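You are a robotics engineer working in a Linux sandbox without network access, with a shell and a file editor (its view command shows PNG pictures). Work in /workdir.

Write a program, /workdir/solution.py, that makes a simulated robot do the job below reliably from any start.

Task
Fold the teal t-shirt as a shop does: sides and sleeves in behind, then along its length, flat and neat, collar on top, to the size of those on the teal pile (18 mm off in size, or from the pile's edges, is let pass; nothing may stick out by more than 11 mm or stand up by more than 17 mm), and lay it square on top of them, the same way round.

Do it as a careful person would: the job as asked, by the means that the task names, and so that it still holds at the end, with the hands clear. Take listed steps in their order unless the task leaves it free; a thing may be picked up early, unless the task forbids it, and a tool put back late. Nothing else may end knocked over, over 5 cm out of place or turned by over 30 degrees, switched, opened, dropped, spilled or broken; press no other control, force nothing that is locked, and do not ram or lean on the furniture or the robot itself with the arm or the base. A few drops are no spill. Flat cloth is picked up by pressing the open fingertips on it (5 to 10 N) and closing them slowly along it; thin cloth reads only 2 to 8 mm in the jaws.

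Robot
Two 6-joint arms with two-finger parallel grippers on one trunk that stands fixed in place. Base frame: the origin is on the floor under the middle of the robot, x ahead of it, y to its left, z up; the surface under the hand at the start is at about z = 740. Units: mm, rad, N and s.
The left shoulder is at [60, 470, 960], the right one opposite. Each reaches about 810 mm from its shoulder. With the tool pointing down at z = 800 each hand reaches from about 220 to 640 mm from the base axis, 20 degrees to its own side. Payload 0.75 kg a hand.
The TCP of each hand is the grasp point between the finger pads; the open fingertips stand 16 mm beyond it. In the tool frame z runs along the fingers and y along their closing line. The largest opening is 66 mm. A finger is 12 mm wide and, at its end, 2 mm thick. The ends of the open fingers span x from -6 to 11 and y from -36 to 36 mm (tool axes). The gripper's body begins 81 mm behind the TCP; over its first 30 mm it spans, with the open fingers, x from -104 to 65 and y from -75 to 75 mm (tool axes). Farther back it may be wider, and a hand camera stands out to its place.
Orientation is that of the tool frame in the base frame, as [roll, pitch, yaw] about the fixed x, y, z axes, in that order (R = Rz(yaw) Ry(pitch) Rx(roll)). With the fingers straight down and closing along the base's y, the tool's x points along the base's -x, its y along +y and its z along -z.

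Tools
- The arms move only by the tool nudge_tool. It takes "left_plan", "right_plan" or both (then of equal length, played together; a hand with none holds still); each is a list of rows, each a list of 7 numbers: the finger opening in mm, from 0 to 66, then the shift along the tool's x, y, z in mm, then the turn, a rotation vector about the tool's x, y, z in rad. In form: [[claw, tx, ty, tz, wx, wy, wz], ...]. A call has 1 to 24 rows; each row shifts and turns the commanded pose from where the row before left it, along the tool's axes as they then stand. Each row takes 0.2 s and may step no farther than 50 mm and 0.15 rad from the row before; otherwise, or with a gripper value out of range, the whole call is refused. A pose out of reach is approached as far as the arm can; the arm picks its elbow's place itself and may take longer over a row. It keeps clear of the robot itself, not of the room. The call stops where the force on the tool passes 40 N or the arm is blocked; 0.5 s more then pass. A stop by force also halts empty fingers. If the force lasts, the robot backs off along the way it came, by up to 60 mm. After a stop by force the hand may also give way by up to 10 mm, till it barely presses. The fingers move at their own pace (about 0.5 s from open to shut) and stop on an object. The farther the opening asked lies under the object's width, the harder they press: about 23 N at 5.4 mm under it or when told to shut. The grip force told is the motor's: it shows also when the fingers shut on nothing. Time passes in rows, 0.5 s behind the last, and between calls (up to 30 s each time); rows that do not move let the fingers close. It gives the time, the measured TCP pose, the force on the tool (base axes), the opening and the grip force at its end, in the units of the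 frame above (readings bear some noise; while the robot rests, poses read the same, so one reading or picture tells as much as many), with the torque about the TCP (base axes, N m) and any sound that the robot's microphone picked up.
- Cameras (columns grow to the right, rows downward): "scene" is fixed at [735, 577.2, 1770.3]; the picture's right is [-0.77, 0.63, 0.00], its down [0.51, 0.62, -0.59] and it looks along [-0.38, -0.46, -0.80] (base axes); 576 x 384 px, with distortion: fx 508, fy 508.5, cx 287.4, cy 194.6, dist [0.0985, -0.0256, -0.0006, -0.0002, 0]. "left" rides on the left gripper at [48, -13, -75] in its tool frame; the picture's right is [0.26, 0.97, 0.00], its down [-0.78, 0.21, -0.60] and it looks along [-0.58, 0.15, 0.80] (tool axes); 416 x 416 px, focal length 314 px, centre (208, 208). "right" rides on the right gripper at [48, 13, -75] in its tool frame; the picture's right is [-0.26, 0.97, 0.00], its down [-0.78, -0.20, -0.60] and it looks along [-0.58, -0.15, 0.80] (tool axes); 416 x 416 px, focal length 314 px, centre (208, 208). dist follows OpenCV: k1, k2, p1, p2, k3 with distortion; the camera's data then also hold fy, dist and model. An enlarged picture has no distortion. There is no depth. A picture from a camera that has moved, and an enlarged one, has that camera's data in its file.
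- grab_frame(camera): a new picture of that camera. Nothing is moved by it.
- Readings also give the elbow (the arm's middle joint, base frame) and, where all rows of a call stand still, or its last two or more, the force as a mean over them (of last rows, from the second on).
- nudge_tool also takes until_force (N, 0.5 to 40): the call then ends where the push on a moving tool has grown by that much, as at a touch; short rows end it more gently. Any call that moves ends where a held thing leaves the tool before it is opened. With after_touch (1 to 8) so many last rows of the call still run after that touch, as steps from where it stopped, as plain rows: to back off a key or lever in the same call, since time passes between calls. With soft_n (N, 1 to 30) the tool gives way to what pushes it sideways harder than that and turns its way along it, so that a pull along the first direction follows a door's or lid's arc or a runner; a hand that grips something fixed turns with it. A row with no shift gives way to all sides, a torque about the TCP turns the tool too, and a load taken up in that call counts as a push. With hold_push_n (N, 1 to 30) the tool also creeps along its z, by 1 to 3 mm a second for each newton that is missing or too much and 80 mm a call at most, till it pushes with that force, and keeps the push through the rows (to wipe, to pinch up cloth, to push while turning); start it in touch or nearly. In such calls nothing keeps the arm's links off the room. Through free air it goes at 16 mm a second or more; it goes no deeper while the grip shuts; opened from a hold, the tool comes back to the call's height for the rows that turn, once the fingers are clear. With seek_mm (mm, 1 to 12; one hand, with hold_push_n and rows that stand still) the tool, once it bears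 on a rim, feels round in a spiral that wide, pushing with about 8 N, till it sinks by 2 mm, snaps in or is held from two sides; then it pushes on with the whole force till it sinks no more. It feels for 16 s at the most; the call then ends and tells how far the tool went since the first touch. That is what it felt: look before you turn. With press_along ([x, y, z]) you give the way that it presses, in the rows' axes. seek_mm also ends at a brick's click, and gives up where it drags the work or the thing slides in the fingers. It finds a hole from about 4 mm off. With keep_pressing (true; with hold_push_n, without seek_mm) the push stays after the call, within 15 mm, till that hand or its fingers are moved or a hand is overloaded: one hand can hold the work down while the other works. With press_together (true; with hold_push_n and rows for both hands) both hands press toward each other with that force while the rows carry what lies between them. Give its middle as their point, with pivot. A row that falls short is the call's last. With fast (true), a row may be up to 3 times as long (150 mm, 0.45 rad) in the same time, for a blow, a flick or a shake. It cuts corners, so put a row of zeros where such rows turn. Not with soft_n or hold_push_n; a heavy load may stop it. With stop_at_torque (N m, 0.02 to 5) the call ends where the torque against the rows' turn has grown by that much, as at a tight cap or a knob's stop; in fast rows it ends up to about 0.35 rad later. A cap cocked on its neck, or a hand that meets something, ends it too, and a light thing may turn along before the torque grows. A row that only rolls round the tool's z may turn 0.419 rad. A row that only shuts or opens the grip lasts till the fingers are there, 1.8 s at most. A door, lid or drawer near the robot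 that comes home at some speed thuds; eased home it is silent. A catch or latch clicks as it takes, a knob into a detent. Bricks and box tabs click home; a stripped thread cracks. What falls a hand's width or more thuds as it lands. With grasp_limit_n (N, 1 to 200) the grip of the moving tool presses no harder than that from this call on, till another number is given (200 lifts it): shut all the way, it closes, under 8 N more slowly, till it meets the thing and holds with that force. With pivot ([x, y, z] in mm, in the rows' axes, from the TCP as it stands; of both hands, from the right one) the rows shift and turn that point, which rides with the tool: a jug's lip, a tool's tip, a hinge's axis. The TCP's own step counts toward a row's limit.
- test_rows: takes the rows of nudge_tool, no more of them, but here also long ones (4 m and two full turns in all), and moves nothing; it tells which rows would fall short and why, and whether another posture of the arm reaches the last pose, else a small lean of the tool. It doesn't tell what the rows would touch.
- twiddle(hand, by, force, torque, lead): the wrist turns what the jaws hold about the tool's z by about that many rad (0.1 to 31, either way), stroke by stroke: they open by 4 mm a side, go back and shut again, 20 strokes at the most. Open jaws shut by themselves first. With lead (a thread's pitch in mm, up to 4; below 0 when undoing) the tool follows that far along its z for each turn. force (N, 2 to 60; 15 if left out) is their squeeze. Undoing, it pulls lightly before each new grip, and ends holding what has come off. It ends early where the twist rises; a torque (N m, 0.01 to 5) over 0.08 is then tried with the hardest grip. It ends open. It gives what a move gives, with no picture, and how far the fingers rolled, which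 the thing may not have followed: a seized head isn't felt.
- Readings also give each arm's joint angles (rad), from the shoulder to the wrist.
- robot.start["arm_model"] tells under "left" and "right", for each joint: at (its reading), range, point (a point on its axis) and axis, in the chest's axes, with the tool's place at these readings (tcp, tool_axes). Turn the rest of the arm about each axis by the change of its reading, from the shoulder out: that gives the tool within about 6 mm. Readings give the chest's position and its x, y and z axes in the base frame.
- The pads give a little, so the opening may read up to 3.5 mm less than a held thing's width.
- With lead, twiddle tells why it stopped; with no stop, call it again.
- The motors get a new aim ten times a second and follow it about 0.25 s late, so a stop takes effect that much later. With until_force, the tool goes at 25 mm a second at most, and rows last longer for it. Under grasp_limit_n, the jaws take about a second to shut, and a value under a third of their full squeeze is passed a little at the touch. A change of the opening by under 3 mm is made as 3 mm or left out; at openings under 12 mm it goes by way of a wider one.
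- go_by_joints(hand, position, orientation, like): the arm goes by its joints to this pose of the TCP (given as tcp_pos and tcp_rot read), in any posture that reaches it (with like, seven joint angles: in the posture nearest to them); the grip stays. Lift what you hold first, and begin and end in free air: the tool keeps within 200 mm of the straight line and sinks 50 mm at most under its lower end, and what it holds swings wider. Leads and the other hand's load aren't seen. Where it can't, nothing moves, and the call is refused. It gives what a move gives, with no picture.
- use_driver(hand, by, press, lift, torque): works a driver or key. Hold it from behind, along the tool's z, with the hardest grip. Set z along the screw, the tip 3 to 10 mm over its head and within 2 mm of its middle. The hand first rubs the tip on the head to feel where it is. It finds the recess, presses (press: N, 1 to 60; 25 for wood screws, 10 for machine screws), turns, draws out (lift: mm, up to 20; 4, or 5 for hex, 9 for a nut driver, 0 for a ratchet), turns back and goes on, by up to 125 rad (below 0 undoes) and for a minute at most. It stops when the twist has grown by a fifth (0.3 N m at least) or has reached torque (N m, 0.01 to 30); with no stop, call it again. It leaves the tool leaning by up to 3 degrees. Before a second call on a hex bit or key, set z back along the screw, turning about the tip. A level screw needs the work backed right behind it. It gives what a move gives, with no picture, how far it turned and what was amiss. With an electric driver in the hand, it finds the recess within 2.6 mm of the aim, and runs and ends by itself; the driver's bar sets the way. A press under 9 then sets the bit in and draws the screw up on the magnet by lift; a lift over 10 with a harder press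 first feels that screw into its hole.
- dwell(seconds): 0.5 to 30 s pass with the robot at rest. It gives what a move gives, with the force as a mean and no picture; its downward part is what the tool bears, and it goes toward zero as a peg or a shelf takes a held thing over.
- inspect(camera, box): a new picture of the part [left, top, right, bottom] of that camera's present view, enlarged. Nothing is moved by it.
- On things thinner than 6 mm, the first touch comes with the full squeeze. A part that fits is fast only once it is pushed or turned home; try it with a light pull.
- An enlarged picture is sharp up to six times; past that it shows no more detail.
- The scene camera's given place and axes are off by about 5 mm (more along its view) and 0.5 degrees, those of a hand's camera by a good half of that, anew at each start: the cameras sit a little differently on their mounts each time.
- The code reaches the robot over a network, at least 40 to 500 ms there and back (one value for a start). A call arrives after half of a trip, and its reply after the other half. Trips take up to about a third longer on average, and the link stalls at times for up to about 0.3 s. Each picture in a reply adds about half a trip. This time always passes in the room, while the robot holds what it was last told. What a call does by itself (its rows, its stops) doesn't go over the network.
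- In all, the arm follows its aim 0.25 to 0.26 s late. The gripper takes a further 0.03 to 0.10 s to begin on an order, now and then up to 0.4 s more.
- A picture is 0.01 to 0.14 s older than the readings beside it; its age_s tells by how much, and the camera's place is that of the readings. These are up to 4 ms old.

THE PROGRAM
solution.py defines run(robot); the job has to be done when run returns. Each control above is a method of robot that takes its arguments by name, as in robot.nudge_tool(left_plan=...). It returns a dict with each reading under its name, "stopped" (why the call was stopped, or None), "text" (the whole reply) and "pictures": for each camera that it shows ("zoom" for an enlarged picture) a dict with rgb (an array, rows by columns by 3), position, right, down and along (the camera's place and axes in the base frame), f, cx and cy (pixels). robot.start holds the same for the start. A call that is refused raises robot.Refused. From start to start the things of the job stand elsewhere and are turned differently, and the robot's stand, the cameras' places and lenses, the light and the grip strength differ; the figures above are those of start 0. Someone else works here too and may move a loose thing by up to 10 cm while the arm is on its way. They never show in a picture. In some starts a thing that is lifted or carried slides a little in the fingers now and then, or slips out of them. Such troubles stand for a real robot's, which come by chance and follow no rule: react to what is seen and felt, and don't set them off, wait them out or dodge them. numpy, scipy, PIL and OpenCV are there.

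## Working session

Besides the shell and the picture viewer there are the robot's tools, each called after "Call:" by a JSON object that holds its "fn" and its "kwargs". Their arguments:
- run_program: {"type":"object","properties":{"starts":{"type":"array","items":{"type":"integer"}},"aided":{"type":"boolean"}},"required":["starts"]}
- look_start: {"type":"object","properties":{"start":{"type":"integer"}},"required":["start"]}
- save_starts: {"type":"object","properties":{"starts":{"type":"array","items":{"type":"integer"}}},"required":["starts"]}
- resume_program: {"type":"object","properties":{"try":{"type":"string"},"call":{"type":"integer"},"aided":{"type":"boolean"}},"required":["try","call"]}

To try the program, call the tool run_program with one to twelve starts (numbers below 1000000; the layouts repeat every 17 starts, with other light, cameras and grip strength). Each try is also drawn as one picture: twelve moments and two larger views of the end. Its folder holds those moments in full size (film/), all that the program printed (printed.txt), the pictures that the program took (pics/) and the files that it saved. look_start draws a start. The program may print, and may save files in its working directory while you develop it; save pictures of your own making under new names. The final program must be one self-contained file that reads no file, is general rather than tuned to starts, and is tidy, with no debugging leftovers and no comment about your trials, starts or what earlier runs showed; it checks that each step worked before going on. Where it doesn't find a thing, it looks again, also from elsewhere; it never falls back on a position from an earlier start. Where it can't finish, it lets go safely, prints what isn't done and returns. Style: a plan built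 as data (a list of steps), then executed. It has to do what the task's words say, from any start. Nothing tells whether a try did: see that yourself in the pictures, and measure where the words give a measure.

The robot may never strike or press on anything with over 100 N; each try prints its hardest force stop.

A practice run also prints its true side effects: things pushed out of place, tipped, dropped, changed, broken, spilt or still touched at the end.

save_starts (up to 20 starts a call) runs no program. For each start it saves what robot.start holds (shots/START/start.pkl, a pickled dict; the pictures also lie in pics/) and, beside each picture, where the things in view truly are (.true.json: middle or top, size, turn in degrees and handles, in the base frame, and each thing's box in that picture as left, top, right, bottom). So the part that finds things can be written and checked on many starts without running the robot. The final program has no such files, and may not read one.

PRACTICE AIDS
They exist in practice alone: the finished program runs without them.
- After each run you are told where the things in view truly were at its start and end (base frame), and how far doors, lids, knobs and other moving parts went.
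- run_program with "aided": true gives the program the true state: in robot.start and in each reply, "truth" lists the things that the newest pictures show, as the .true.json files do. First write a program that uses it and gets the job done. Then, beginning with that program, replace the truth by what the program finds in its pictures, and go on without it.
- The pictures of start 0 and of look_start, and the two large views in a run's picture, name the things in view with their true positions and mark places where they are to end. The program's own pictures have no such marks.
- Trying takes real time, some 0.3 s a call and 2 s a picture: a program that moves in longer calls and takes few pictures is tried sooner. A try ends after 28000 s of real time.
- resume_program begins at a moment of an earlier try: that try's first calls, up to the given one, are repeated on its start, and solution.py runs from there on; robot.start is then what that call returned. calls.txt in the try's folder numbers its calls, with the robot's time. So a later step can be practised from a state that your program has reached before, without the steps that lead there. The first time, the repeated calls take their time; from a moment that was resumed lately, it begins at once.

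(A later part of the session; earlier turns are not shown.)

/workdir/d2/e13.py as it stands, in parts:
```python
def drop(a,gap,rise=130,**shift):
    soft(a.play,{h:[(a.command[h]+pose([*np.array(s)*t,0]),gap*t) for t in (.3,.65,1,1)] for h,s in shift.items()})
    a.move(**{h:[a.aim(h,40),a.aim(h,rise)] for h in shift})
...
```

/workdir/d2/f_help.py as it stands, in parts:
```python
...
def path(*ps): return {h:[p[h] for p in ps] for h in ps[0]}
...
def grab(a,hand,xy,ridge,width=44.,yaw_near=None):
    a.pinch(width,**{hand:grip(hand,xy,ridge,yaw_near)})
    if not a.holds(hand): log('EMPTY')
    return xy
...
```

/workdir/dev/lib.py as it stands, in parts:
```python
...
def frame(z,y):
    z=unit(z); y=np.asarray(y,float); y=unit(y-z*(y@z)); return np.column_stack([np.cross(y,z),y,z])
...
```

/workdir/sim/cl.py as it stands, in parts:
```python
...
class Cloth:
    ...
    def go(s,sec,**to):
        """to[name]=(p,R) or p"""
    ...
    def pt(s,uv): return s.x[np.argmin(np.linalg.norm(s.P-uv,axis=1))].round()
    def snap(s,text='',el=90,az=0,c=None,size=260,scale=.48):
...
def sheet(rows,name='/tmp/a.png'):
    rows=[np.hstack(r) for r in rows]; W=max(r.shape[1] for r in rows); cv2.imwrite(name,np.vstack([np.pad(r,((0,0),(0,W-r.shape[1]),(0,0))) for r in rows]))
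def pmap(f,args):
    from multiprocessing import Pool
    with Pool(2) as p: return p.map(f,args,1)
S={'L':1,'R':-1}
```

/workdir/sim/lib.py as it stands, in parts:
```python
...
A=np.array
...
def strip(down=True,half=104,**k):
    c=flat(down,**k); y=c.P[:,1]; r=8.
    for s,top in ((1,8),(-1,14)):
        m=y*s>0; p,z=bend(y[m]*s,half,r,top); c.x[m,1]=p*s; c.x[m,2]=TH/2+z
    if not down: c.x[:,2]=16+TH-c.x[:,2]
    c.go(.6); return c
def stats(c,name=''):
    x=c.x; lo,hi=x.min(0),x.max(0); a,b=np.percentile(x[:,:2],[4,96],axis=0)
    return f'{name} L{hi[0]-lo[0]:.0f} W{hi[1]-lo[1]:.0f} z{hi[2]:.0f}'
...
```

View /tmp/a.png

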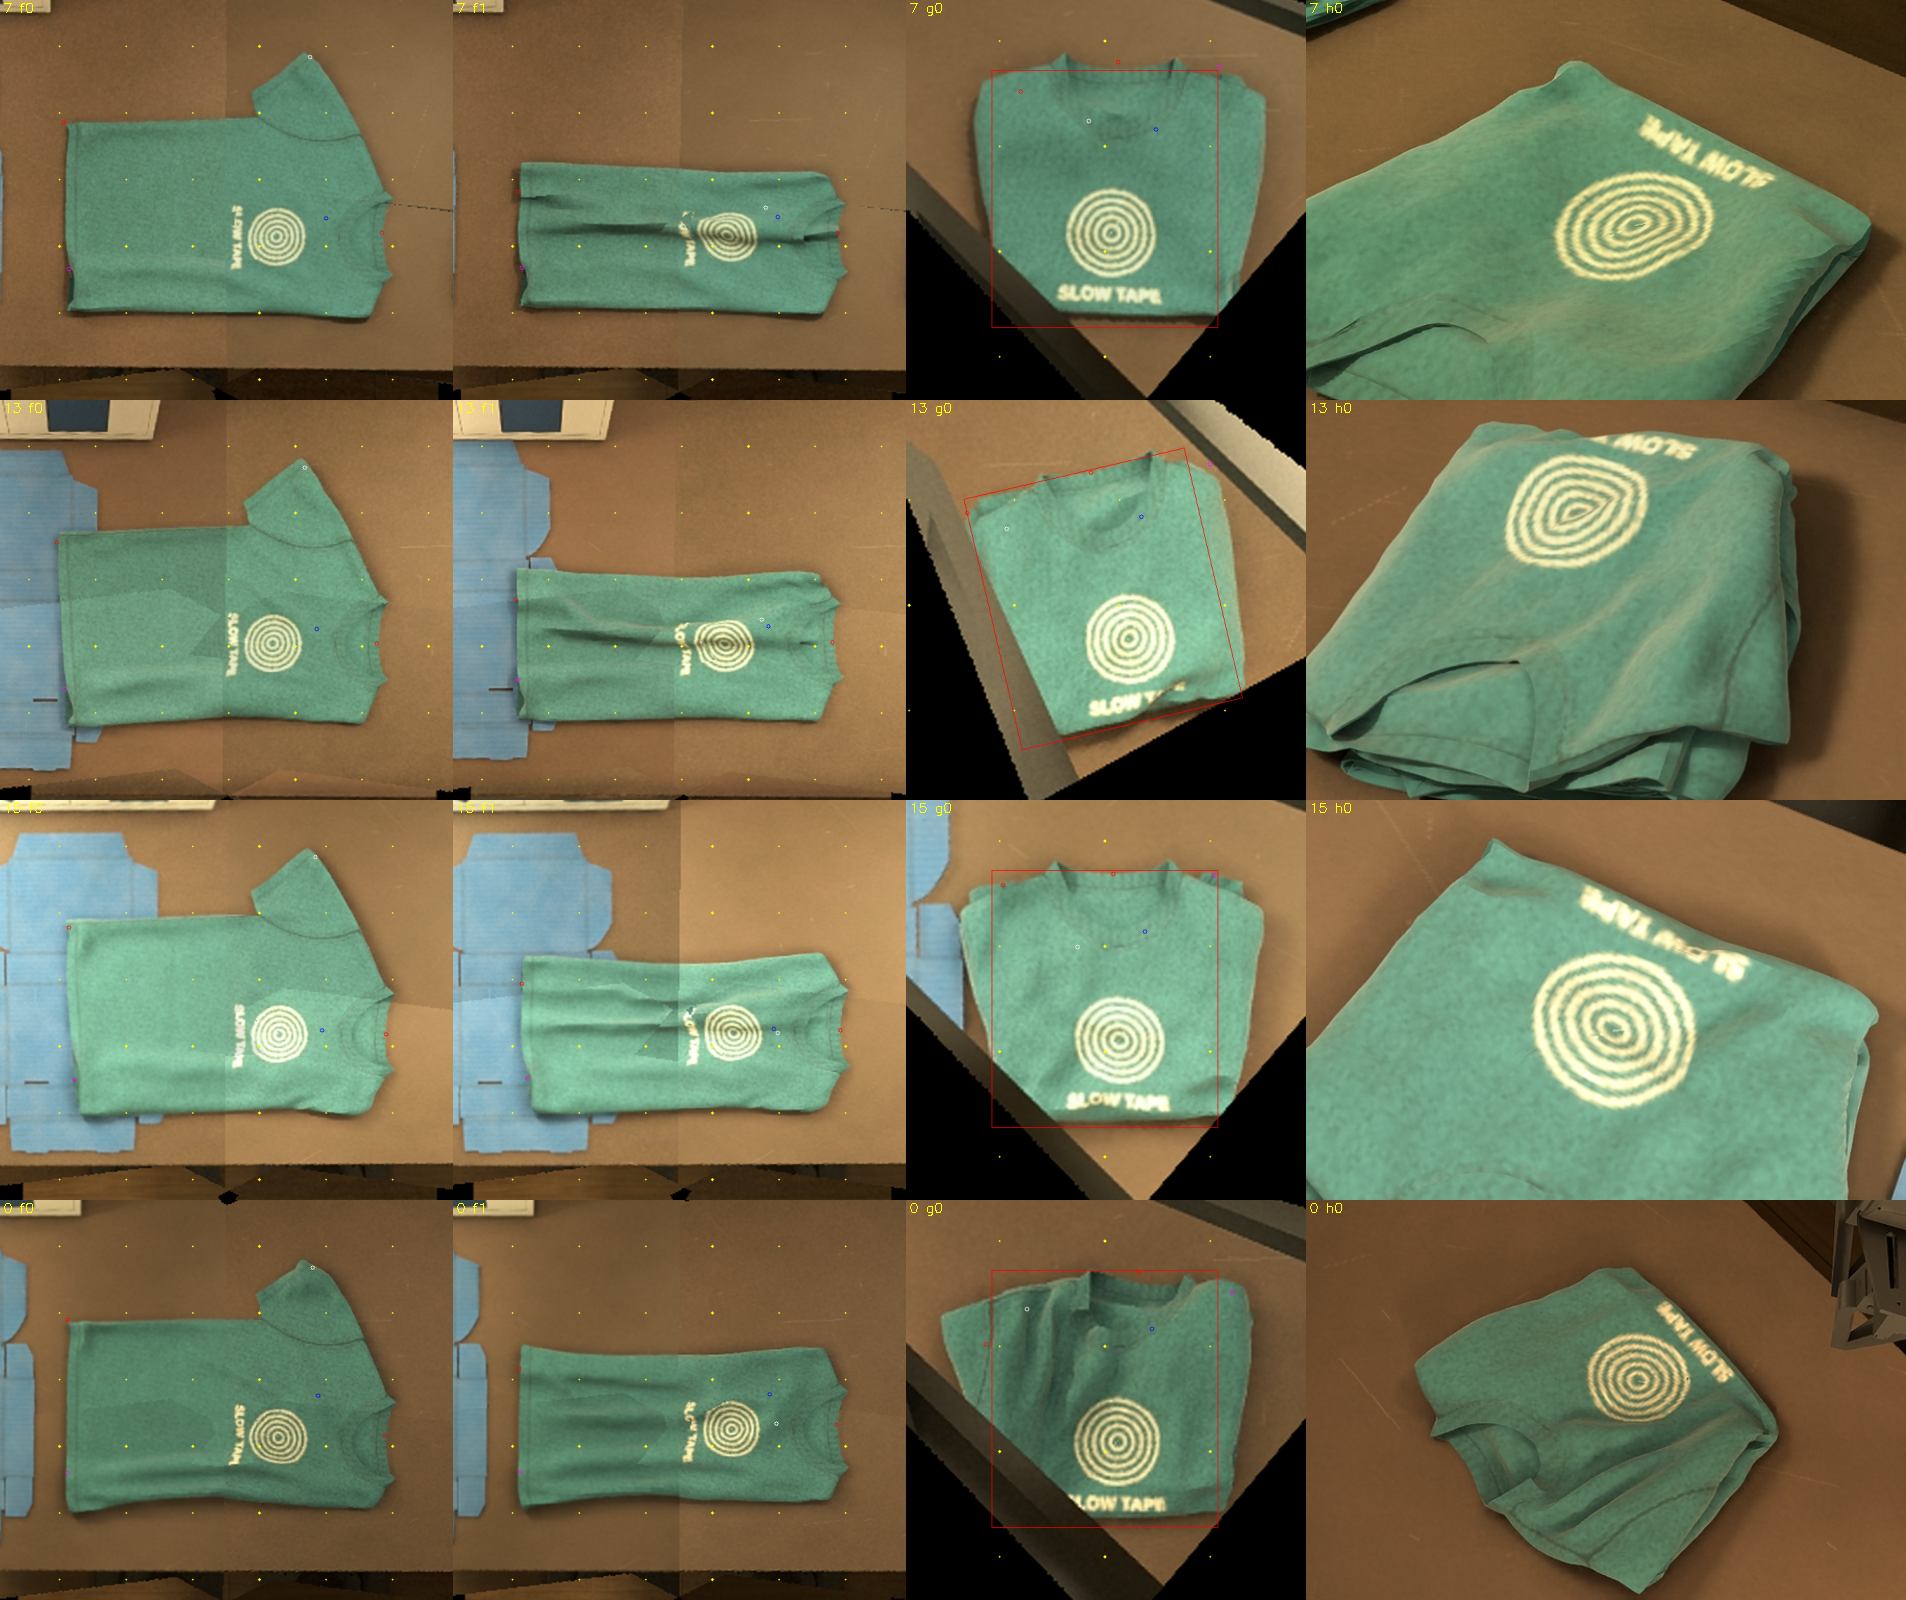

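```bash
cd /workdir/sim; ls; cat cl.py lib.py; cat w1.py
```

```text
cl.py
lib.py
t1.py
t2.py
t3.py
t4.py
t5.py
t6.py
twin.py
w1.py
"""surrogate cloth: mm, s, unit mass per vertex; table z=0; material coords (s from hem, y)"""
import os; os.environ['OMP_NUM_THREADS']=os.environ['OPENBLAS_NUM_THREADS']='1'
import numpy as np,cv2,scipy.sparse as sp
from scipy.spatial import Delaunay,cKDTree
from scipy.spatial.transform import Rotation as Rot
cv2.setNumThreads(1)
HALF=[(0,0),(0,175),(283,175),(280,226),(358,272),(412,215),(440,150),(479,55),(467,30),(465,0)]
POLY=np.array(HALF+[(s,-y) for s,y in HALF[-2:0:-1]],float); G=9810.; DT=1e-3; TH=3.5
def mesh(h):
    P=[a+(b-a)*k/n for a,b in zip(POLY,np.roll(POLY,-1,0)) for n in [max(1,round(np.linalg.norm(b-a)/h))] for k in range(n)]
    nb=len(P); c=POLY.astype('f4')
    for j in range(-20,21):
        for i in range(40):
            p=((i+.5*(j%2))*h,j*h*.866)
            if cv2.pointPolygonTest(c,p,True)>.5*h: P.append(p)
    P=np.array(P)
    for it in range(6):
        T=Delaunay(P).simplices; T=T[[cv2.pointPolygonTest(c,tuple(P[t].mean(0)),True)>1 for t in T]]
        E=np.unique(np.sort(np.vstack([T[:,[0,1]],T[:,[1,2]],T[:,[2,0]]]),1),axis=0)
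        if it<5:
            A=sp.coo_matrix((np.ones(len(E)),E.T),(len(P),)*2); A=(A+A.T).tocsr(); P[nb:]=((A@P)/np.array(A.sum(1)))[nb:]
    return P,T,E
def dot(a,b): return a[0]*b[0]+a[1]*b[1]+a[2]*b[2]
def cross(a,b): return np.array([a[1]*b[2]-a[2]*b[1],a[2]*b[0]-a[0]*b[2],a[0]*b[1]-a[1]*b[0]])
class Cloth:
    def __init__(s,h=20.,lb=12.,mu=.8,mc=.6,damp=3.,seed=0):
        P,T,E=mesh(h); s.P,s.T,s.E=P,T,E; n=s.n=len(P); s.h,s.mu,s.mc,s.damp=h,mu,mc,damp
        s.rest=np.linalg.norm(P[E[:,0]]-P[E[:,1]],axis=1); m=len(E)
        s.D=sp.csr_matrix((np.tile([1.,-1.],m),E.ravel(),np.arange(m+1)*2),(m,n)); s.DT=s.D.T.tocsr()
        opp={}
        for t in T:
            for k in range(3): opp.setdefault(tuple(sorted((t[k],t[(k+1)%3]))),[]).append(t[(k+2)%3])
        I,V=[],[]; cr=lambda a,b:abs(a[0]*b[1]-a[1]*b[0]); cot=lambda a,b:a@b/cr(a,b)
        for (a,b),o in opp.items():
            if len(o)==2:
                c,d=o; e=P[b]-P[a]; c1,c2,c3,c4=cot(e,P[c]-P[a]),cot(e,P[d]-P[a]),cot(-e,P[c]-P[b]),cot(-e,P[d]-P[b])
                I+=[a,b,c,d]; V+=list(np.array([c3+c4,c1+c2,-c1-c3,-c2-c4])/np.sqrt((cr(e,P[c]-P[a])+cr(e,P[d]-P[a]))/2))
        K=sp.csr_matrix((V,I,np.arange(len(I)//4+1)*4),(len(I)//4,n)); s.Q=(K.T@K).tocsr()*(G*lb**3/(h*h*.866))*1.2
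        s.far=np.linalg.norm(P[:,None]-P[T].mean(1)[None],axis=2)>1.25*h
        s.x=np.column_stack([P,np.full(n,TH/2)])+np.random.default_rng(seed).normal(0,.05,(n,3)); s.v=np.zeros((n,3)); s.t=0
        s.key=np.zeros(0,int); s.side=np.zeros(0); s.slip=np.zeros((3,0)); s.box=None; s.grips={}; s.pull=0; s.frames=[]
    def contacts(s):
        x,T=s.x,s.T; X=x.T; pr=cKDTree(x).sparse_distance_matrix(cKDTree(x[T].mean(1)),s.h*.62+5,output_type='ndarray'); i,t=pr['i'],pr['j']
        k=s.far[i,t]; i,t=i[k],t[k]; A=X[:,T[:,0]]; e1=X[:,T[:,1]]-A; e2=X[:,T[:,2]]-A; N=cross(e1,e2); a2=dot(N,N); g1=cross(e2,N)/a2; g2=cross(N,e1)/a2; N/=np.sqrt(a2)
        r=X[:,i]-A[:,t]; b1,b2,d=dot(r,g1[:,t]),dot(r,g2[:,t]),dot(r,N[:,t]); B=np.array([1-b1-b2,b1,b2]); lo=B.min(0)
        k=(lo>-.2)&(np.abs(d)<TH+5); key=i[k]*len(T)+t[k]; o=np.argsort(key); k=np.flatnonzero(k)[o]; key=key[o]; i,t,B,d,lo=i[k],t[k],B[:,k],d[k],lo[k]
        side=np.sign(d); slip=np.zeros((3,len(i)))
        if len(s.key):
            j=np.minimum(np.searchsorted(s.key,key),len(s.key)-1); old=s.key[j]==key; keep=old&(np.abs(d)<2.5)&(lo>0); side[keep]=s.side[j[keep]]; slip[:,old]=s.slip[:,j[old]]
        s.key,s.side,s.slip=key,side,slip; s.N=N[:,t]*side; s.w=np.clip(1+lo*5,0,1)
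        s.C=sp.csr_matrix((np.vstack([np.ones(len(i)),-B]).T.ravel(),np.column_stack([i,T[t]]).ravel(),np.arange(len(i)+1)*4),(len(i),s.n)); s.CT=s.C.T
    def step(s,held,at):
        x,v=s.x,s.v; y=x+v*.0004; d=s.D@y; l=np.sqrt(np.einsum('ij,ij->i',d,d)); e=l-s.rest
        f=s.DT@(d*(np.where(e>0,-2.2e5*e,-5e4*e)/l)[:,None])-s.Q@(x+v*.01); f[:,2]-=G
        if len(s.key):
            r=(s.C@x).T; u=(s.C@v).T; un=dot(u,s.N); pen=TH-dot(r,s.N); fn=np.maximum(np.minimum(pen,2.5)*4e4-un*40,0)*(pen>0)*s.w
            u=u-un*s.N; s.slip+=u*DT; ft=s.slip*3e4+u*30; k=np.minimum(1,s.mc*fn/(np.sqrt(dot(ft,ft))+1e-6)); s.slip*=k
            f+=s.CT@np.ascontiguousarray((s.N*fn-ft*k).T)
        v=v*(1-s.damp*DT)+f*DT; y=x+v*DT
        pen=np.maximum(TH/2-y[:,2],0); mv=v[:,:2]*DT; y[:,2]+=pen; y[:,:2]-=mv*np.minimum(1,s.mu*pen/(np.hypot(mv[:,0],mv[:,1])+1e-9))[:,None]
        if s.box is not None:
            c,hf,rr=s.box; q=y-c; o=np.sign(q)*np.maximum(np.abs(q)-(hf-rr),0); dd=np.linalg.norm(o,axis=1)+1e-9; k=np.flatnonzero(dd<rr+TH/2)
            N=o[k]/dd[k,None]; pen=(rr+TH/2-dd[k])[:,None]; mv=(y-x)[k]; mv-=N*(mv*N).sum(1)[:,None]; cor=N*pen-mv*np.minimum(1,s.mu*pen/(np.linalg.norm(mv,axis=1)[:,None]+1e-9)); y[k]+=cor; s.pull=-cor.sum(0)/DT**2/G/s.n
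        if len(held): y[held]=at
        s.v=(y-x)/DT; s.x=y; s.t+=1
    def grab(s,name,p,R,w=34.,layers=1,only=None):
        """p fingertip point, R hand frame (column 1 = closing line)"""
        cl=R[:,1]*[1,1,0]; cl/=np.linalg.norm(cl); rd=np.cross(cl,[0,0,1.]); q=s.x-[*p[:2],0]; a,b=q@cl,q@rd
        ok=np.ones(s.n,bool) if only is None else only; cand=list(np.flatnonzero((np.hypot(a,b)<s.h*.9)&ok)); idx=[]
        for _ in range(layers):
            if not cand: break
            k=max(cand,key=lambda k:s.x[k,2]); same=np.linalg.norm(s.P-s.P[k],axis=1)<s.h*1.9; cand=[c for c in cand if not same[c]]
            dd=np.where(same&ok,np.hypot(a/(w/2),b/11),9); idx+=[j for j in np.argsort(dd)[:4 if w>40 else 3]]
        idx=np.array(idx); z=s.x[idx,2]; base=max(z.min()-8,TH/2); to=np.array([*p[:2],0])+np.outer(np.clip(a[idx],-3,3),cl)+np.outer(b[idx],rd); to[:,2]=base+np.maximum(w/2-np.abs(a[idx]),0)*.8+(z-z.min())*.3
        p=np.array([*p[:2],base]); s.grips[name]=dict(idx=idx,loc=(s.x[idx]-p)@R,to=(to-p)@R,p=p,R=R)
    def place(s,name,uv,p,R):
        idx=np.argsort(np.linalg.norm(s.P-uv,axis=1))[:3]; c=s.x[idx].mean(0); s.grips[name]=dict(idx=idx,loc=(s.x[idx]-c)@R,p=c,R=R)
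    def go(s,sec,**to):
        """to[name]=(p,R) or p"""
        n=max(1,int(sec/DT/10)); gs=list(s.grips.items()); held=np.concatenate([g['idx'] for _,g in gs]) if gs else []
        ends={k:(g['p'],g['R'],g['loc'],*((to[k] if isinstance(to[k],tuple) else (to[k],g['R'])) if k in to else (g['p'],g['R'])),g.pop('to',g['loc'])) for k,g in gs}
        def where(f):
            out=[]
            for k,g in gs:
                p0,R0,l0,p1,R1,l1=ends[k]; g['p']=p0+(np.array(p1,float)-p0)*f; g['R']=Rot.from_rotvec(Rot.from_matrix(R1@R0.T).as_rotvec()*f).as_matrix()@R0; g['loc']=l0+(l1-l0)*f
                out.append(g['p']+g['loc']@g['R'].T)
            return np.vstack(out) if out else np.zeros((0,3))
        a=where(0)
        for i in range(n):
            b=where((i+1)/n); s.contacts()
            for j in range(10): s.step(held,a+(b-a)*(j+1)/10)
            a=b
    def path(s,ways,speed=190.):
        for to in ways:
            d=max(np.linalg.norm(np.array(q[0] if isinstance(q,tuple) else q)-s.grips[k]['p']) for k,q in to.items())
            r=max([Rot.from_matrix(q[1]@s.grips[k]['R'].T).magnitude() for k,q in to.items() if isinstance(q,tuple)]+[0])
            s.go(max(d/speed,r/(speed/100),.1),**to)
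    def drop(s,*names,sec=.5):
        for k in names or list(s.grips): s.grips.pop(k)
        s.go(sec)
    def pt(s,uv): return s.x[np.argmin(np.linalg.norm(s.P-uv,axis=1))].round()
    def snap(s,text='',el=90,az=0,c=None,size=260,scale=.48):
        x=s.x-(np.array([*((s.x[:,:2].min(0)+s.x[:,:2].max(0))/2),0]) if c is None else c); e,a=np.radians([el,az])
        eye=np.array([-np.cos(e)*np.cos(a),-np.cos(e)*np.sin(a),np.sin(e)]); rt=np.array([np.sin(a),-np.cos(a),0]); up=np.cross(eye,rt)
        if el<80: x=x-[0,0,s.x[:,2].max()/2]
        uv=np.column_stack([x@rt,-x@up])*scale*2+size; im=np.full((size*2,size*2,3),(50,75,110),'u1'); T=s.T; N=np.cross(x[T[:,1]]-x[T[:,0]],x[T[:,2]]-x[T[:,0]]); N/=np.linalg.norm(N,axis=1)[:,None]
        li=eye*.8+rt*.4+up*.45; sl=np.abs(s.P[T].mean(1)[:,1]); dep=x@eye; zb=np.full(im.shape[:2],-1e9)
        for k,t in enumerate(T):
            p=uv[t]; lo=np.clip(p.min(0).astype(int),0,size*2); hi=np.clip(p.max(0).astype(int)+1,0,size*2); M=np.vstack([p.T,np.ones(3)])
            if abs(np.linalg.det(M))<1e-3: continue
            Y,X=np.mgrid[lo[1]:hi[1],lo[0]:hi[0]]; b=np.stack([X,Y,X*0+1],-1)@np.linalg.inv(M).T; z=b@dep[t]; ok=(b.min(-1)>-.01)&(z>zb[Y,X]); zb[Y[ok],X[ok]]=z[ok]
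            col=np.array([130,190,70] if N[k]@eye>0 else [200,150,90])+(np.array([0,0,90]) if sl[k]>175 else 0); im[Y[ok],X[ok]]=np.clip(col*(.35+.75*abs(N[k]@li)),0,255)
        im[(np.abs(cv2.Laplacian(np.maximum(zb,-999),-1))>2.5)]//=2
        for g in s.grips.values(): q=g['p']-(s.x[0]-x[0]); cv2.circle(im,(int(q@rt*scale*2+size),int(-q@up*scale*2+size)),6,(0,0,255),-1)
        im=cv2.resize(im,(size,size),interpolation=cv2.INTER_AREA); lo,hi=s.x.min(0),s.x.max(0)
        cv2.putText(im,text,(2,11),0,.4,(0,255,255)); cv2.putText(im,f'x{lo[0]:.0f}..{hi[0]:.0f} y{lo[1]:.0f}..{hi[1]:.0f} z{hi[2]:.0f}',(2,size-4),0,.38,(255,255,255)); s.frames.append(im)
def frame(yaw=0.,lean=(0.,0.)): return Rot.from_rotvec([lean[1],-lean[0],0]).as_matrix()@Rot.from_rotvec([0,0,yaw]).as_matrix()
def sheet(rows,name='/tmp/a.png'):
    rows=[np.hstack(r) for r in rows]; W=max(r.shape[1] for r in rows); cv2.imwrite(name,np.vstack([np.pad(r,((0,0),(0,W-r.shape[1]),(0,0))) for r in rows]))
def pmap(f,args):
    from multiprocessing import Pool
    with Pool(2) as p: return p.map(f,args,1)
S={'L':1,'R':-1}
from cl import *
A=np.array
def bend(t,at,r,top):
    """t along the sheet; returns (position, height) of a fold with its nose at 'at'"""
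    e=t-(at-r); a=np.clip(e/r,0,np.pi); rest=np.maximum(e-np.pi*r,0)
    return np.where(e<0,t,at-r+r*np.sin(a)-rest),np.where(e<0,0,r*(1-np.cos(a))+(top-2*r)*np.clip(rest/30,0,1))
def flat(down=True,**k):
    c=Cloth(**k)
    if down: c.x[:,0]=684-c.P[:,0]
    else: c.x[:,0]+=225
    return c
def strip(down=True,half=104,**k):
    c=flat(down,**k); y=c.P[:,1]; r=8.
    for s,top in ((1,8),(-1,14)):
        m=y*s>0; p,z=bend(y[m]*s,half,r,top); c.x[m,1]=p*s; c.x[m,2]=TH/2+z
    if not down: c.x[:,2]=16+TH-c.x[:,2]
    c.go(.6); return c
def stats(c,name=''):
    x=c.x; lo,hi=x.min(0),x.max(0); a,b=np.percentile(x[:,:2],[4,96],axis=0)
    return f'{name} L{hi[0]-lo[0]:.0f} W{hi[1]-lo[1]:.0f} z{hi[2]:.0f}'
def flip(c,below=62,y=82,w=36,layers=1,high=70,roll=np.pi,lean=.85,chest=243,speed=170,snap=False,x0=205,low=22,gone=.45,l2=1.):
    xs=x0+below; R=lambda s,f:frame(s*(-1.57+roll*min(f/gone,1)),(-.2+.65*f,-s*(lean+(l2-lean)*f)))
    for h,s in S.items(): c.grab(h,[xs,s*y],R(s,0),w,layers,np.abs(c.P[:,1])<92 if below<36 else None)
    c.go(.3); D=2*(chest-below)-28; ways=[]
    for f,z in ((.03,.45),(.12,.8),(.25,.97),(.45,1),(.65,.95),(.85,.65),(1,0)):
        ways.append({h:(A([xs+D*f,s*y,low+(high-low)*z]),R(s,f)) for h,s in S.items()})
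    c.path(ways[:4],speed)
    if snap: c.snap('mid',30,130,scale=.6)
    c.path(ways[4:],speed); c.go(.2); c.drop()
def over(c,src,dst,high,w=32,roll=np.pi,lean=.75,low=14,speed=190,layers=1,gone=.6,prof=((.05,.45),(.2,.85),(.45,1),(.7,.85),(.9,.45),(1,0)),close=0.,order=None):
    """src,dst: {hand:(x,y)}; flips about x by rolling the tool, which points along +x"""
    R=lambda s,f:frame(close-s*roll*(min(f/gone,1)-.5)+(s*np.pi/2 if roll else 0)*0,(lean,0))
    R=lambda s,f:frame(close-s*roll*min(f/gone,1),(lean,0))
    for h in src: c.grab(h,src[h],R(S[h],0),w,layers)
    c.go(.3)
    for hs in order or [list(src)]:
        c.path([{h:(A([*(A(src[h])+(A(dst[h])-A(src[h]))*f),low+(high-low)*z]),R(S[h],f)) for h in hs} for f,z in prof],speed); c.go(.2); c.drop(*hs,sec=.4)
def edges(c):
    x=c.x; out=[]
    for s in (1,-1): out.append([round(float((x[np.abs(x[:,0]-X)<14,1]*s).max())) for X in (665,570,470,370,265)])
    return out
def nose(c,y,w=44,layers=1,inside=8,yaw=1.57):
    x0=c.x[:,0].min(); s_=np.median(c.P[c.x[:,0]<x0+4,0])
    for h,s in S.items():
        idx=[]
        for yy in (y,2*104-12-y)[:layers]: idx+=list(np.argsort(np.hypot((c.P[:,0]-s_-inside)/1.5,c.P[:,1]-s*yy))[:3])
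        idx=A(idx); p=A([x0+12,s*y,10.]); R=frame(yaw); to=c.x[idx]-p; to[:,0]=np.clip(to[:,0],-3,3); to[:,1]=np.clip(to[:,1],-12,12); to[:,2]=np.maximum(22-np.abs(c.P[idx,0]-s_-inside),0)*.8+np.repeat([3,0][:layers],3)
        c.grips[h]=dict(idx=idx,loc=(c.x[idx]-p)@R,to=to@R,p=p,R=R)
    c.go(.3); return x0
def report(c):
    x=c.x; hem=x[c.P[:,0]<1]; col=x[c.P[:,0]>470]; return f'n{x[:,0].min():.0f} h{hem[:,0].mean():.0f} c{col[:,0].mean():.0f}'
from twin import *
import traceback
order=[0,1,2,3,4,6,7,9,11,13,15,16]
def job(n):
    L=order[n]; d=f'/workdir/runs/tw_start{L}'; os.system(f'rm -rf {d}; mkdir -p {d}'); os.chdir(d)
    c=Cloth(lb=16); c.x[:,0]+=290; r=Twin(c,HOME[L]); V=P.variant(n); a=P.Arms(r); P.MEM['pile']=(r.pile[:2].copy(),P.way(r.pile[2])); P.log('layout',L,V)
    see=SEE
    def seen(a,robot,near,*k,**kw):
        r.pile=near+r.rng.normal(0,1,3)*[6,6,.04]*(np.abs(near-r.pile).max()>1); r.pushing=False
        c.box=(np.array([*r.pile[:2],0]),np.array([122,107,41.]),12) if r.pile[1]>-80 else None
        return see(a,robot,near,*k,**kw)
    P.see_pile=seen
    def nxt(*k):
        o=NXT(*k); r.pushing=o[2]>15; return o
    P.next_push=nxt
    try:
        views=P.overview(a,'m4.png',r)[0]
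        for step in (P.lay,P.sleeves,P.hems,P.chest,P.transfer): views=step(a,r,V,views); r.out.append(f'{step.__name__} {r.t:.0f}')
    except Exception as e: r.out.append(traceback.format_exc()[-700:])
    print(n,L,'\n'.join(r.out),flush=True)
SEE,NXT=P.see_pile,P.next_push
pmap(job,[int(v) for v in sys.argv[1].split(',')])
```

```bash
cd /workdir/sim; cat twin.py; nproc; which gcc g++ cc clang; python3 -c "import numba" ; python3 -c "import mujoco"
```

```text
"""mock robot with the surrogate cloth, rendered cameras and clearance checks"""
import sys,os; sys.path[:0]=['/workdir','/workdir/sim']
from cl import *
import solution as P, pickle
np.set_printoptions(suppress=True,precision=2,linewidth=200)
Z=np.array([0,0,740.]); FL=np.diag([-1.,1,-1])
def parts(h,gap):
    s=-1 if h=='left' else 1; g=gap/2
    d=dict(tips=[(x,y*(g+3),16) for x in(-6,11) for y in(-1,1)],fing=[(x*k,y*(g+3+19*k),16-76*k) for x in(-15,15) for y in(-1,1) for k in (.25,.5,1)],rail=[(x,y*max(55,g+42),z) for x in(-20,20) for y in(-1,0,1) for z in(-81,-111)],
      brk=[(x,y*35,z) for x in (-104,-60) for y in(-1,0,1) for z in(-81,-111)],cam=[(x,13*s+y*22,z) for x,z in((65,-70),(75,-100),(40,-65)) for y in(-1,1)],wrist=[(x*35,y*35,z) for x in(-1,1) for y in(-1,1) for z in(-150,-200)])
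    return np.vstack(list(d.values())).astype(float),sum([[k]*len(v) for k,v in d.items()],[])
class Twin:
    class Refused(Exception): pass
    def __init__(s,cloth,pile,seed=0):
        s.start=pickle.load(open('/workdir/shots/0/start.pkl','rb')); s.c=cloth; s.pile=np.array(pile,float); s.t=0; s.seen=set(); s.j={}; s.out=[]; s.rng=np.random.default_rng(seed)
        s.p={h:(np.array(s.start[h+'_tcp_pos'],float),Rot.from_euler('xyz',s.start[h+'_tcp_rot']).as_matrix()) for h in P.HANDS}; s.g={'left':66,'right':66}; s.floor={h:0 for h in P.HANDS}
    def say(s,key,*a):
        key=(key,int(s.t/6))
        if key not in s.seen: s.seen.add(key); s.out.append(' '.join(map(str,('  t',round(s.t),*key[0],*a))))
    def real(s,h):
        p,R=s.p[h]; low=(p+16*R[:,2])[2]-740; return p+[0,0,max(0,2-low)],R
    def reading(s):
        r={'time_s':round(s.t,1),'stopped':None,'text':'','pictures':{}}
        for h in s.p:
            p,R=s.real(h); r[h+'_tcp_pos']=list(p); r[h+'_tcp_rot']=list(Rot.from_matrix(R).as_euler('xyz')); r[h+'_ft_force']=[0,0,0]; r[h+'_finger_gap']=max(2.7*(h in s.c.grips),s.g[h])
        return r
    def tip(s,h): p,R=s.real(h); return p+16*R[:,2]-Z,R@FL
    def check(s):
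        pts={}
        for h in s.p:
            p,R=s.real(h); q=P.pose_of(h,p,R); j=P.joints(h,q); L,names=parts(h,s.g[h]); X=pts[h]=p+L@R.T
            if j is None or j[2]<0.3 or j[1]>1.2217 or abs(j[5])>3.05 or j[4]>2.19 or abs(j[3])>3.05: s.say(('UNREACH',h),q.round(2),None if j is None else j.round(2))
            elif h in s.j and np.abs(j-s.j[h]).max()>0.5: s.say(('JUMP',h),q.round(2),s.j[h].round(2),j.round(2))
            if j is not None: s.j[h]=j
            d=np.hypot(np.maximum(X[:,0]-170,0),np.maximum(X[:,2]-830,0))
            if d.min()<12: s.say(('BEAM',h,names[d.argmin()]),round(d.min()),q.round(2))
            k=16+X[16:,2].argmin()
            if X[k,2]<750: s.say(('TABLE',h,names[k]),round(X[k,2]),q.round(2))
            loc=P.spin(X[:,:2]-s.pile[:2],-s.pile[2]); ins=(np.abs(loc)<[125,110]).all(1)&(X[:,2]<785)
            if ins.any() and not s.pushing: s.say(('PILE',h,names[np.flatnonzero(ins)[0]]),q.round(2))
        D=np.linalg.norm(pts['left'][:,None]-pts['right'],axis=2)
        if D.min()<35: i,k=np.unravel_index(D.argmin(),D.shape); s.say(('HANDS',names[i],names[k]),round(D.min()))
    pushing=False
    def nudge_tool(s,left_plan=None,right_plan=None,**kw):
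        plans={h:p for h,p in (('left',left_plan),('right',right_plan)) if p is not None}; n=len(next(iter(plans.values()))); c=s.c; w0=dict(s.g); assert 1<=n<=24
        for k in range(n):
            for h,pl in plans.items():
                r=pl[k]; assert len(pl)==n and np.linalg.norm(r[1:4])<=50 and np.linalg.norm(r[4:])<=0.15 and 0<=r[0]<=66,r
                p,R=s.p[h]; s.p[h]=(p+R@r[1:4],R@Rot.from_rotvec(r[4:]).as_matrix()); s.g[h]=r[0]
                if r[0]>14 and h in c.grips: c.drop(h,sec=.3)
            s.t+=.2; s.check()
            if c.grips and 'hold_push_n' not in kw: c.go(.2,**{h:s.tip(h) for h in c.grips})
        if 'hold_push_n' in kw:
            s.t+=5
            for h in plans:
                p,R=s.tip(h); e=s.rng.normal(0,s.noise,2)
                try: c.grab(h,p[:2]+e,R,w0[h],1 if w0[h]<50 else 2); c.grips[h]['p']=np.array([*p[:2],c.grips[h]['p'][2]])
                except Exception as e: s.say(('EMPTY',h),p)
            c.go(.3)
        elif c.grips or s.had: c.go(.4)
        s.had=bool(c.grips); s.t+=.7; return s.reading()
    had=False; noise=0.
    def render(s,eye,C,f,size):
        im=np.full((size[1],size[0],3),(150,105,70),'u1'); x=s.c.x+Z; T=s.c.T
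        def px(X): d=(X-eye)@C; return np.round((d[:,:2]/np.maximum(d[:,2:],5)*f+np.array(size)/2-.5)*16).astype('i4')
        B=s.pile[:2]+P.spin(np.array([[1,1],[1,-1],[-1,-1],[-1,1]])*[119.,105],s.pile[2]); V=np.array([[*b,z] for z in (750,776) for b in B])
        if (((V-eye)@C)[:,2]>50).all(): cv2.fillConvexPoly(im,cv2.convexHull(px(V)),(70,135,110),cv2.LINE_AA,4)
        N=np.cross(x[T[:,1]]-x[T[:,0]],x[T[:,2]]-x[T[:,0]]); N/=np.linalg.norm(N,axis=1)[:,None]; U=px(x); M=x[T].mean(1); near=((M-eye)*N).sum(1)
        for k in np.argsort(M[:,2]): cv2.fillConvexPoly(im,U[T[k]],tuple(float(v) for v in (np.array([80,150,120.]) if near[k]<0 else np.array([85,140,118.]))*(.5+.55*abs(N[k]@[.3,.3,.9]))),cv2.LINE_8,4)
        return im
    def truth(s): return [dict(name='teal t-shirt',centre=[0,0,0],own_corners=[list(s.c.pt(p)+Z) for p in ((0,175),(0,-175),(358,-272),(358,272))],neck=list(s.c.pt((465,0))+Z),top_z=round(s.c.x[:,2].max()+740))]
    def inspect(s,camera,box):
        s.c.snap('',35,215,size=300,scale=.55); return {'pictures':{'zoom':{'rgb':s.c.frames[-1][...,::-1]}},'truth':s.truth()}
    def grab_frame(s,camera):
        if camera=='scene': return {'truth':s.truth(),'pictures':{'scene':{'rgb':np.zeros((384,576,3),'u1')}}}
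        p,R=s.real(camera); c,A=P.CAMERA[camera]; u,_,v=np.linalg.svd(A); C=R@u@v; s.t+=.3
        return {'pictures':{camera:dict(rgb=s.render(p+R@c,C,314.5,(416,416)),position=p+R@c,right=C[:,0],down=C[:,1],along=C[:,2],f=314.5,cx=208,cy=208)}}
HOME={2:(415,-638,-.42),0:(518,-534,-.14),1:(455,-520,.55),3:(415,-638,-.42),4:(391,-682,.52),5:(423,-674,-.23),6:(375,-698,.3),7:(401,-412,-.25),9:(509,-528,-.1),11:(449,-387,-.42),13:(455,-571,-.35),15:(532,-600,.5),16:(495,-508,.54)}
2which: no gcc in (/usr/local/sbin:/usr/local/bin:/usr/sbin:/usr/bin:/sbin:/bin)
which: no g++ in (/usr/local/sbin:/usr/local/bin:/usr/sbin:/usr/bin:/sbin:/bin)
which: no cc in (/usr/local/sbin:/usr/local/bin:/usr/sbin:/usr/bin:/sbin:/bin)
which: no clang in (/usr/local/sbin:/usr/local/bin:/usr/sbin:/usr/bin:/sbin:/bin)
Traceback (most recent call last):
  File "<string>", line 1, in <module>
    import numba
ModuleNotFoundError: No module named 'numba'
```

```bash
cd /workdir/sim; cat > t7.py <<'E'
from lib import *
import sys
def widths(c):
    x=c.x; x0=x[:,0].min(); out=[]
    for sel in (c.P[:,0]>237,c.P[:,0]<237):
        out.append([int(np.ptp(x[sel&(np.abs(x[:,0]-x0-d)<25),1])) for d in (25,110,195)])
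    return out
def job(k):
    lb,half,inset,layers,mode=k
    c=strip(False,half,lb=lb); X=225+237; y=half-inset
    for h,s in S.items(): c.grab(h,[X,s*y],frame(1.57),40,layers)
    c.go(.3); Q=lambda x,z,l=0:{h:(A([x,s*(y+1),z]),frame(1.57,(l,0))) for h,s in S.items()}
    if mode=='hang': c.path([Q(X+30,60),Q(X+105,170),Q(X+150,262)]); c.go(1.); E=X+150-250; ways=[Q(E+dx,h,.35) for dx,h in ((215,205),(150,140),(80,72),(35,36),(0,18))]
    else:
        H=mode; c.path([Q(X+30,60),Q(X+105,H*.75),Q(X+H+15,H)]); c.go(.6); E=X+15; ways=[Q(E+dx,h,.35) for dx,h in ((H-20,H-30),(130,120),(80,72),(35,36),(0,18))]
    c.snap(str(k),10,150,scale=.6); c.path(ways,150); c.go(.3); c.drop(); w=widths(c); c.snap(str(w),scale=.75)
    print(k,w,'hem',np.linalg.norm(c.pt((0,175))-c.pt((0,-175))).round(),'slv',(c.pt((358,272))-c.pt((358,-272)))[1],stats(c),flush=True); return c.frames
if __name__=='__main__':
    K=[(lb,104,i,l,m) for lb in (10,15) for i,l,m in ((20,1,'hang'),(20,2,'hang'),(45,2,'hang'),(58,2,'hang'),(20,2,200),(45,2,200))]
    F=pmap(job,K); sheet([sum(F[k:k+3],[]) for k in range(0,len(F),3)])
E
time python3 t7.py
```

```text
(10, 104, 20, 2, 'hang') [[202, 247, 272], [205, 224, 223]] hem 120.0 slv 98.0  L241 W272 z36
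(10, 104, 20, 1, 'hang') [[202, 225, 249], [206, 207, 219]] hem 99.0 slv 58.0  L238 W251 z38
(10, 104, 45, 2, 'hang') [[194, 208, 231], [206, 205, 201]] hem 58.0 slv 89.0  L243 W232 z43
(10, 104, 58, 2, 'hang') [[199, 199, 178], [197, 202, 202]] hem 64.0 slv 57.0  L242 W214 z36
(10, 104, 20, 2, 200) [[198, 230, 253], [208, 223, 209]] hem 94.0 slv 60.0  L228 W253 z40
(10, 104, 45, 2, 200) [[192, 204, 235], [207, 208, 199]] hem 58.0 slv 56.0  L229 W235 z39
(15, 104, 20, 2, 'hang') [[204, 239, 259], [207, 208, 208]] hem 103.0 slv 44.0  L244 W260 z27
(15, 104, 20, 1, 'hang') [[233, 284, 326], [264, 266, 268]] hem 207.0 slv 99.0  L241 W327 z29
(15, 104, 45, 2, 'hang') [[195, 228, 243], [207, 218, 203]] hem 69.0 slv 18.0  L246 W244 z42
(15, 104, 58, 2, 'hang') [[203, 203, 207], [179, 169, 169]] hem 44.0 slv -29.0  L239 W209 z33
(15, 104, 20, 2, 200) [[203, 238, 276], [208, 223, 223]] hem 92.0 slv 35.0  L231 W276 z40
(15, 104, 45, 2, 200) [[197, 202, 247], [207, 208, 200]] hem 56.0 slv -30.0  L231 W248 z41
real	0m27.575s
user	0m52.348s
sys	0m0.339s
```

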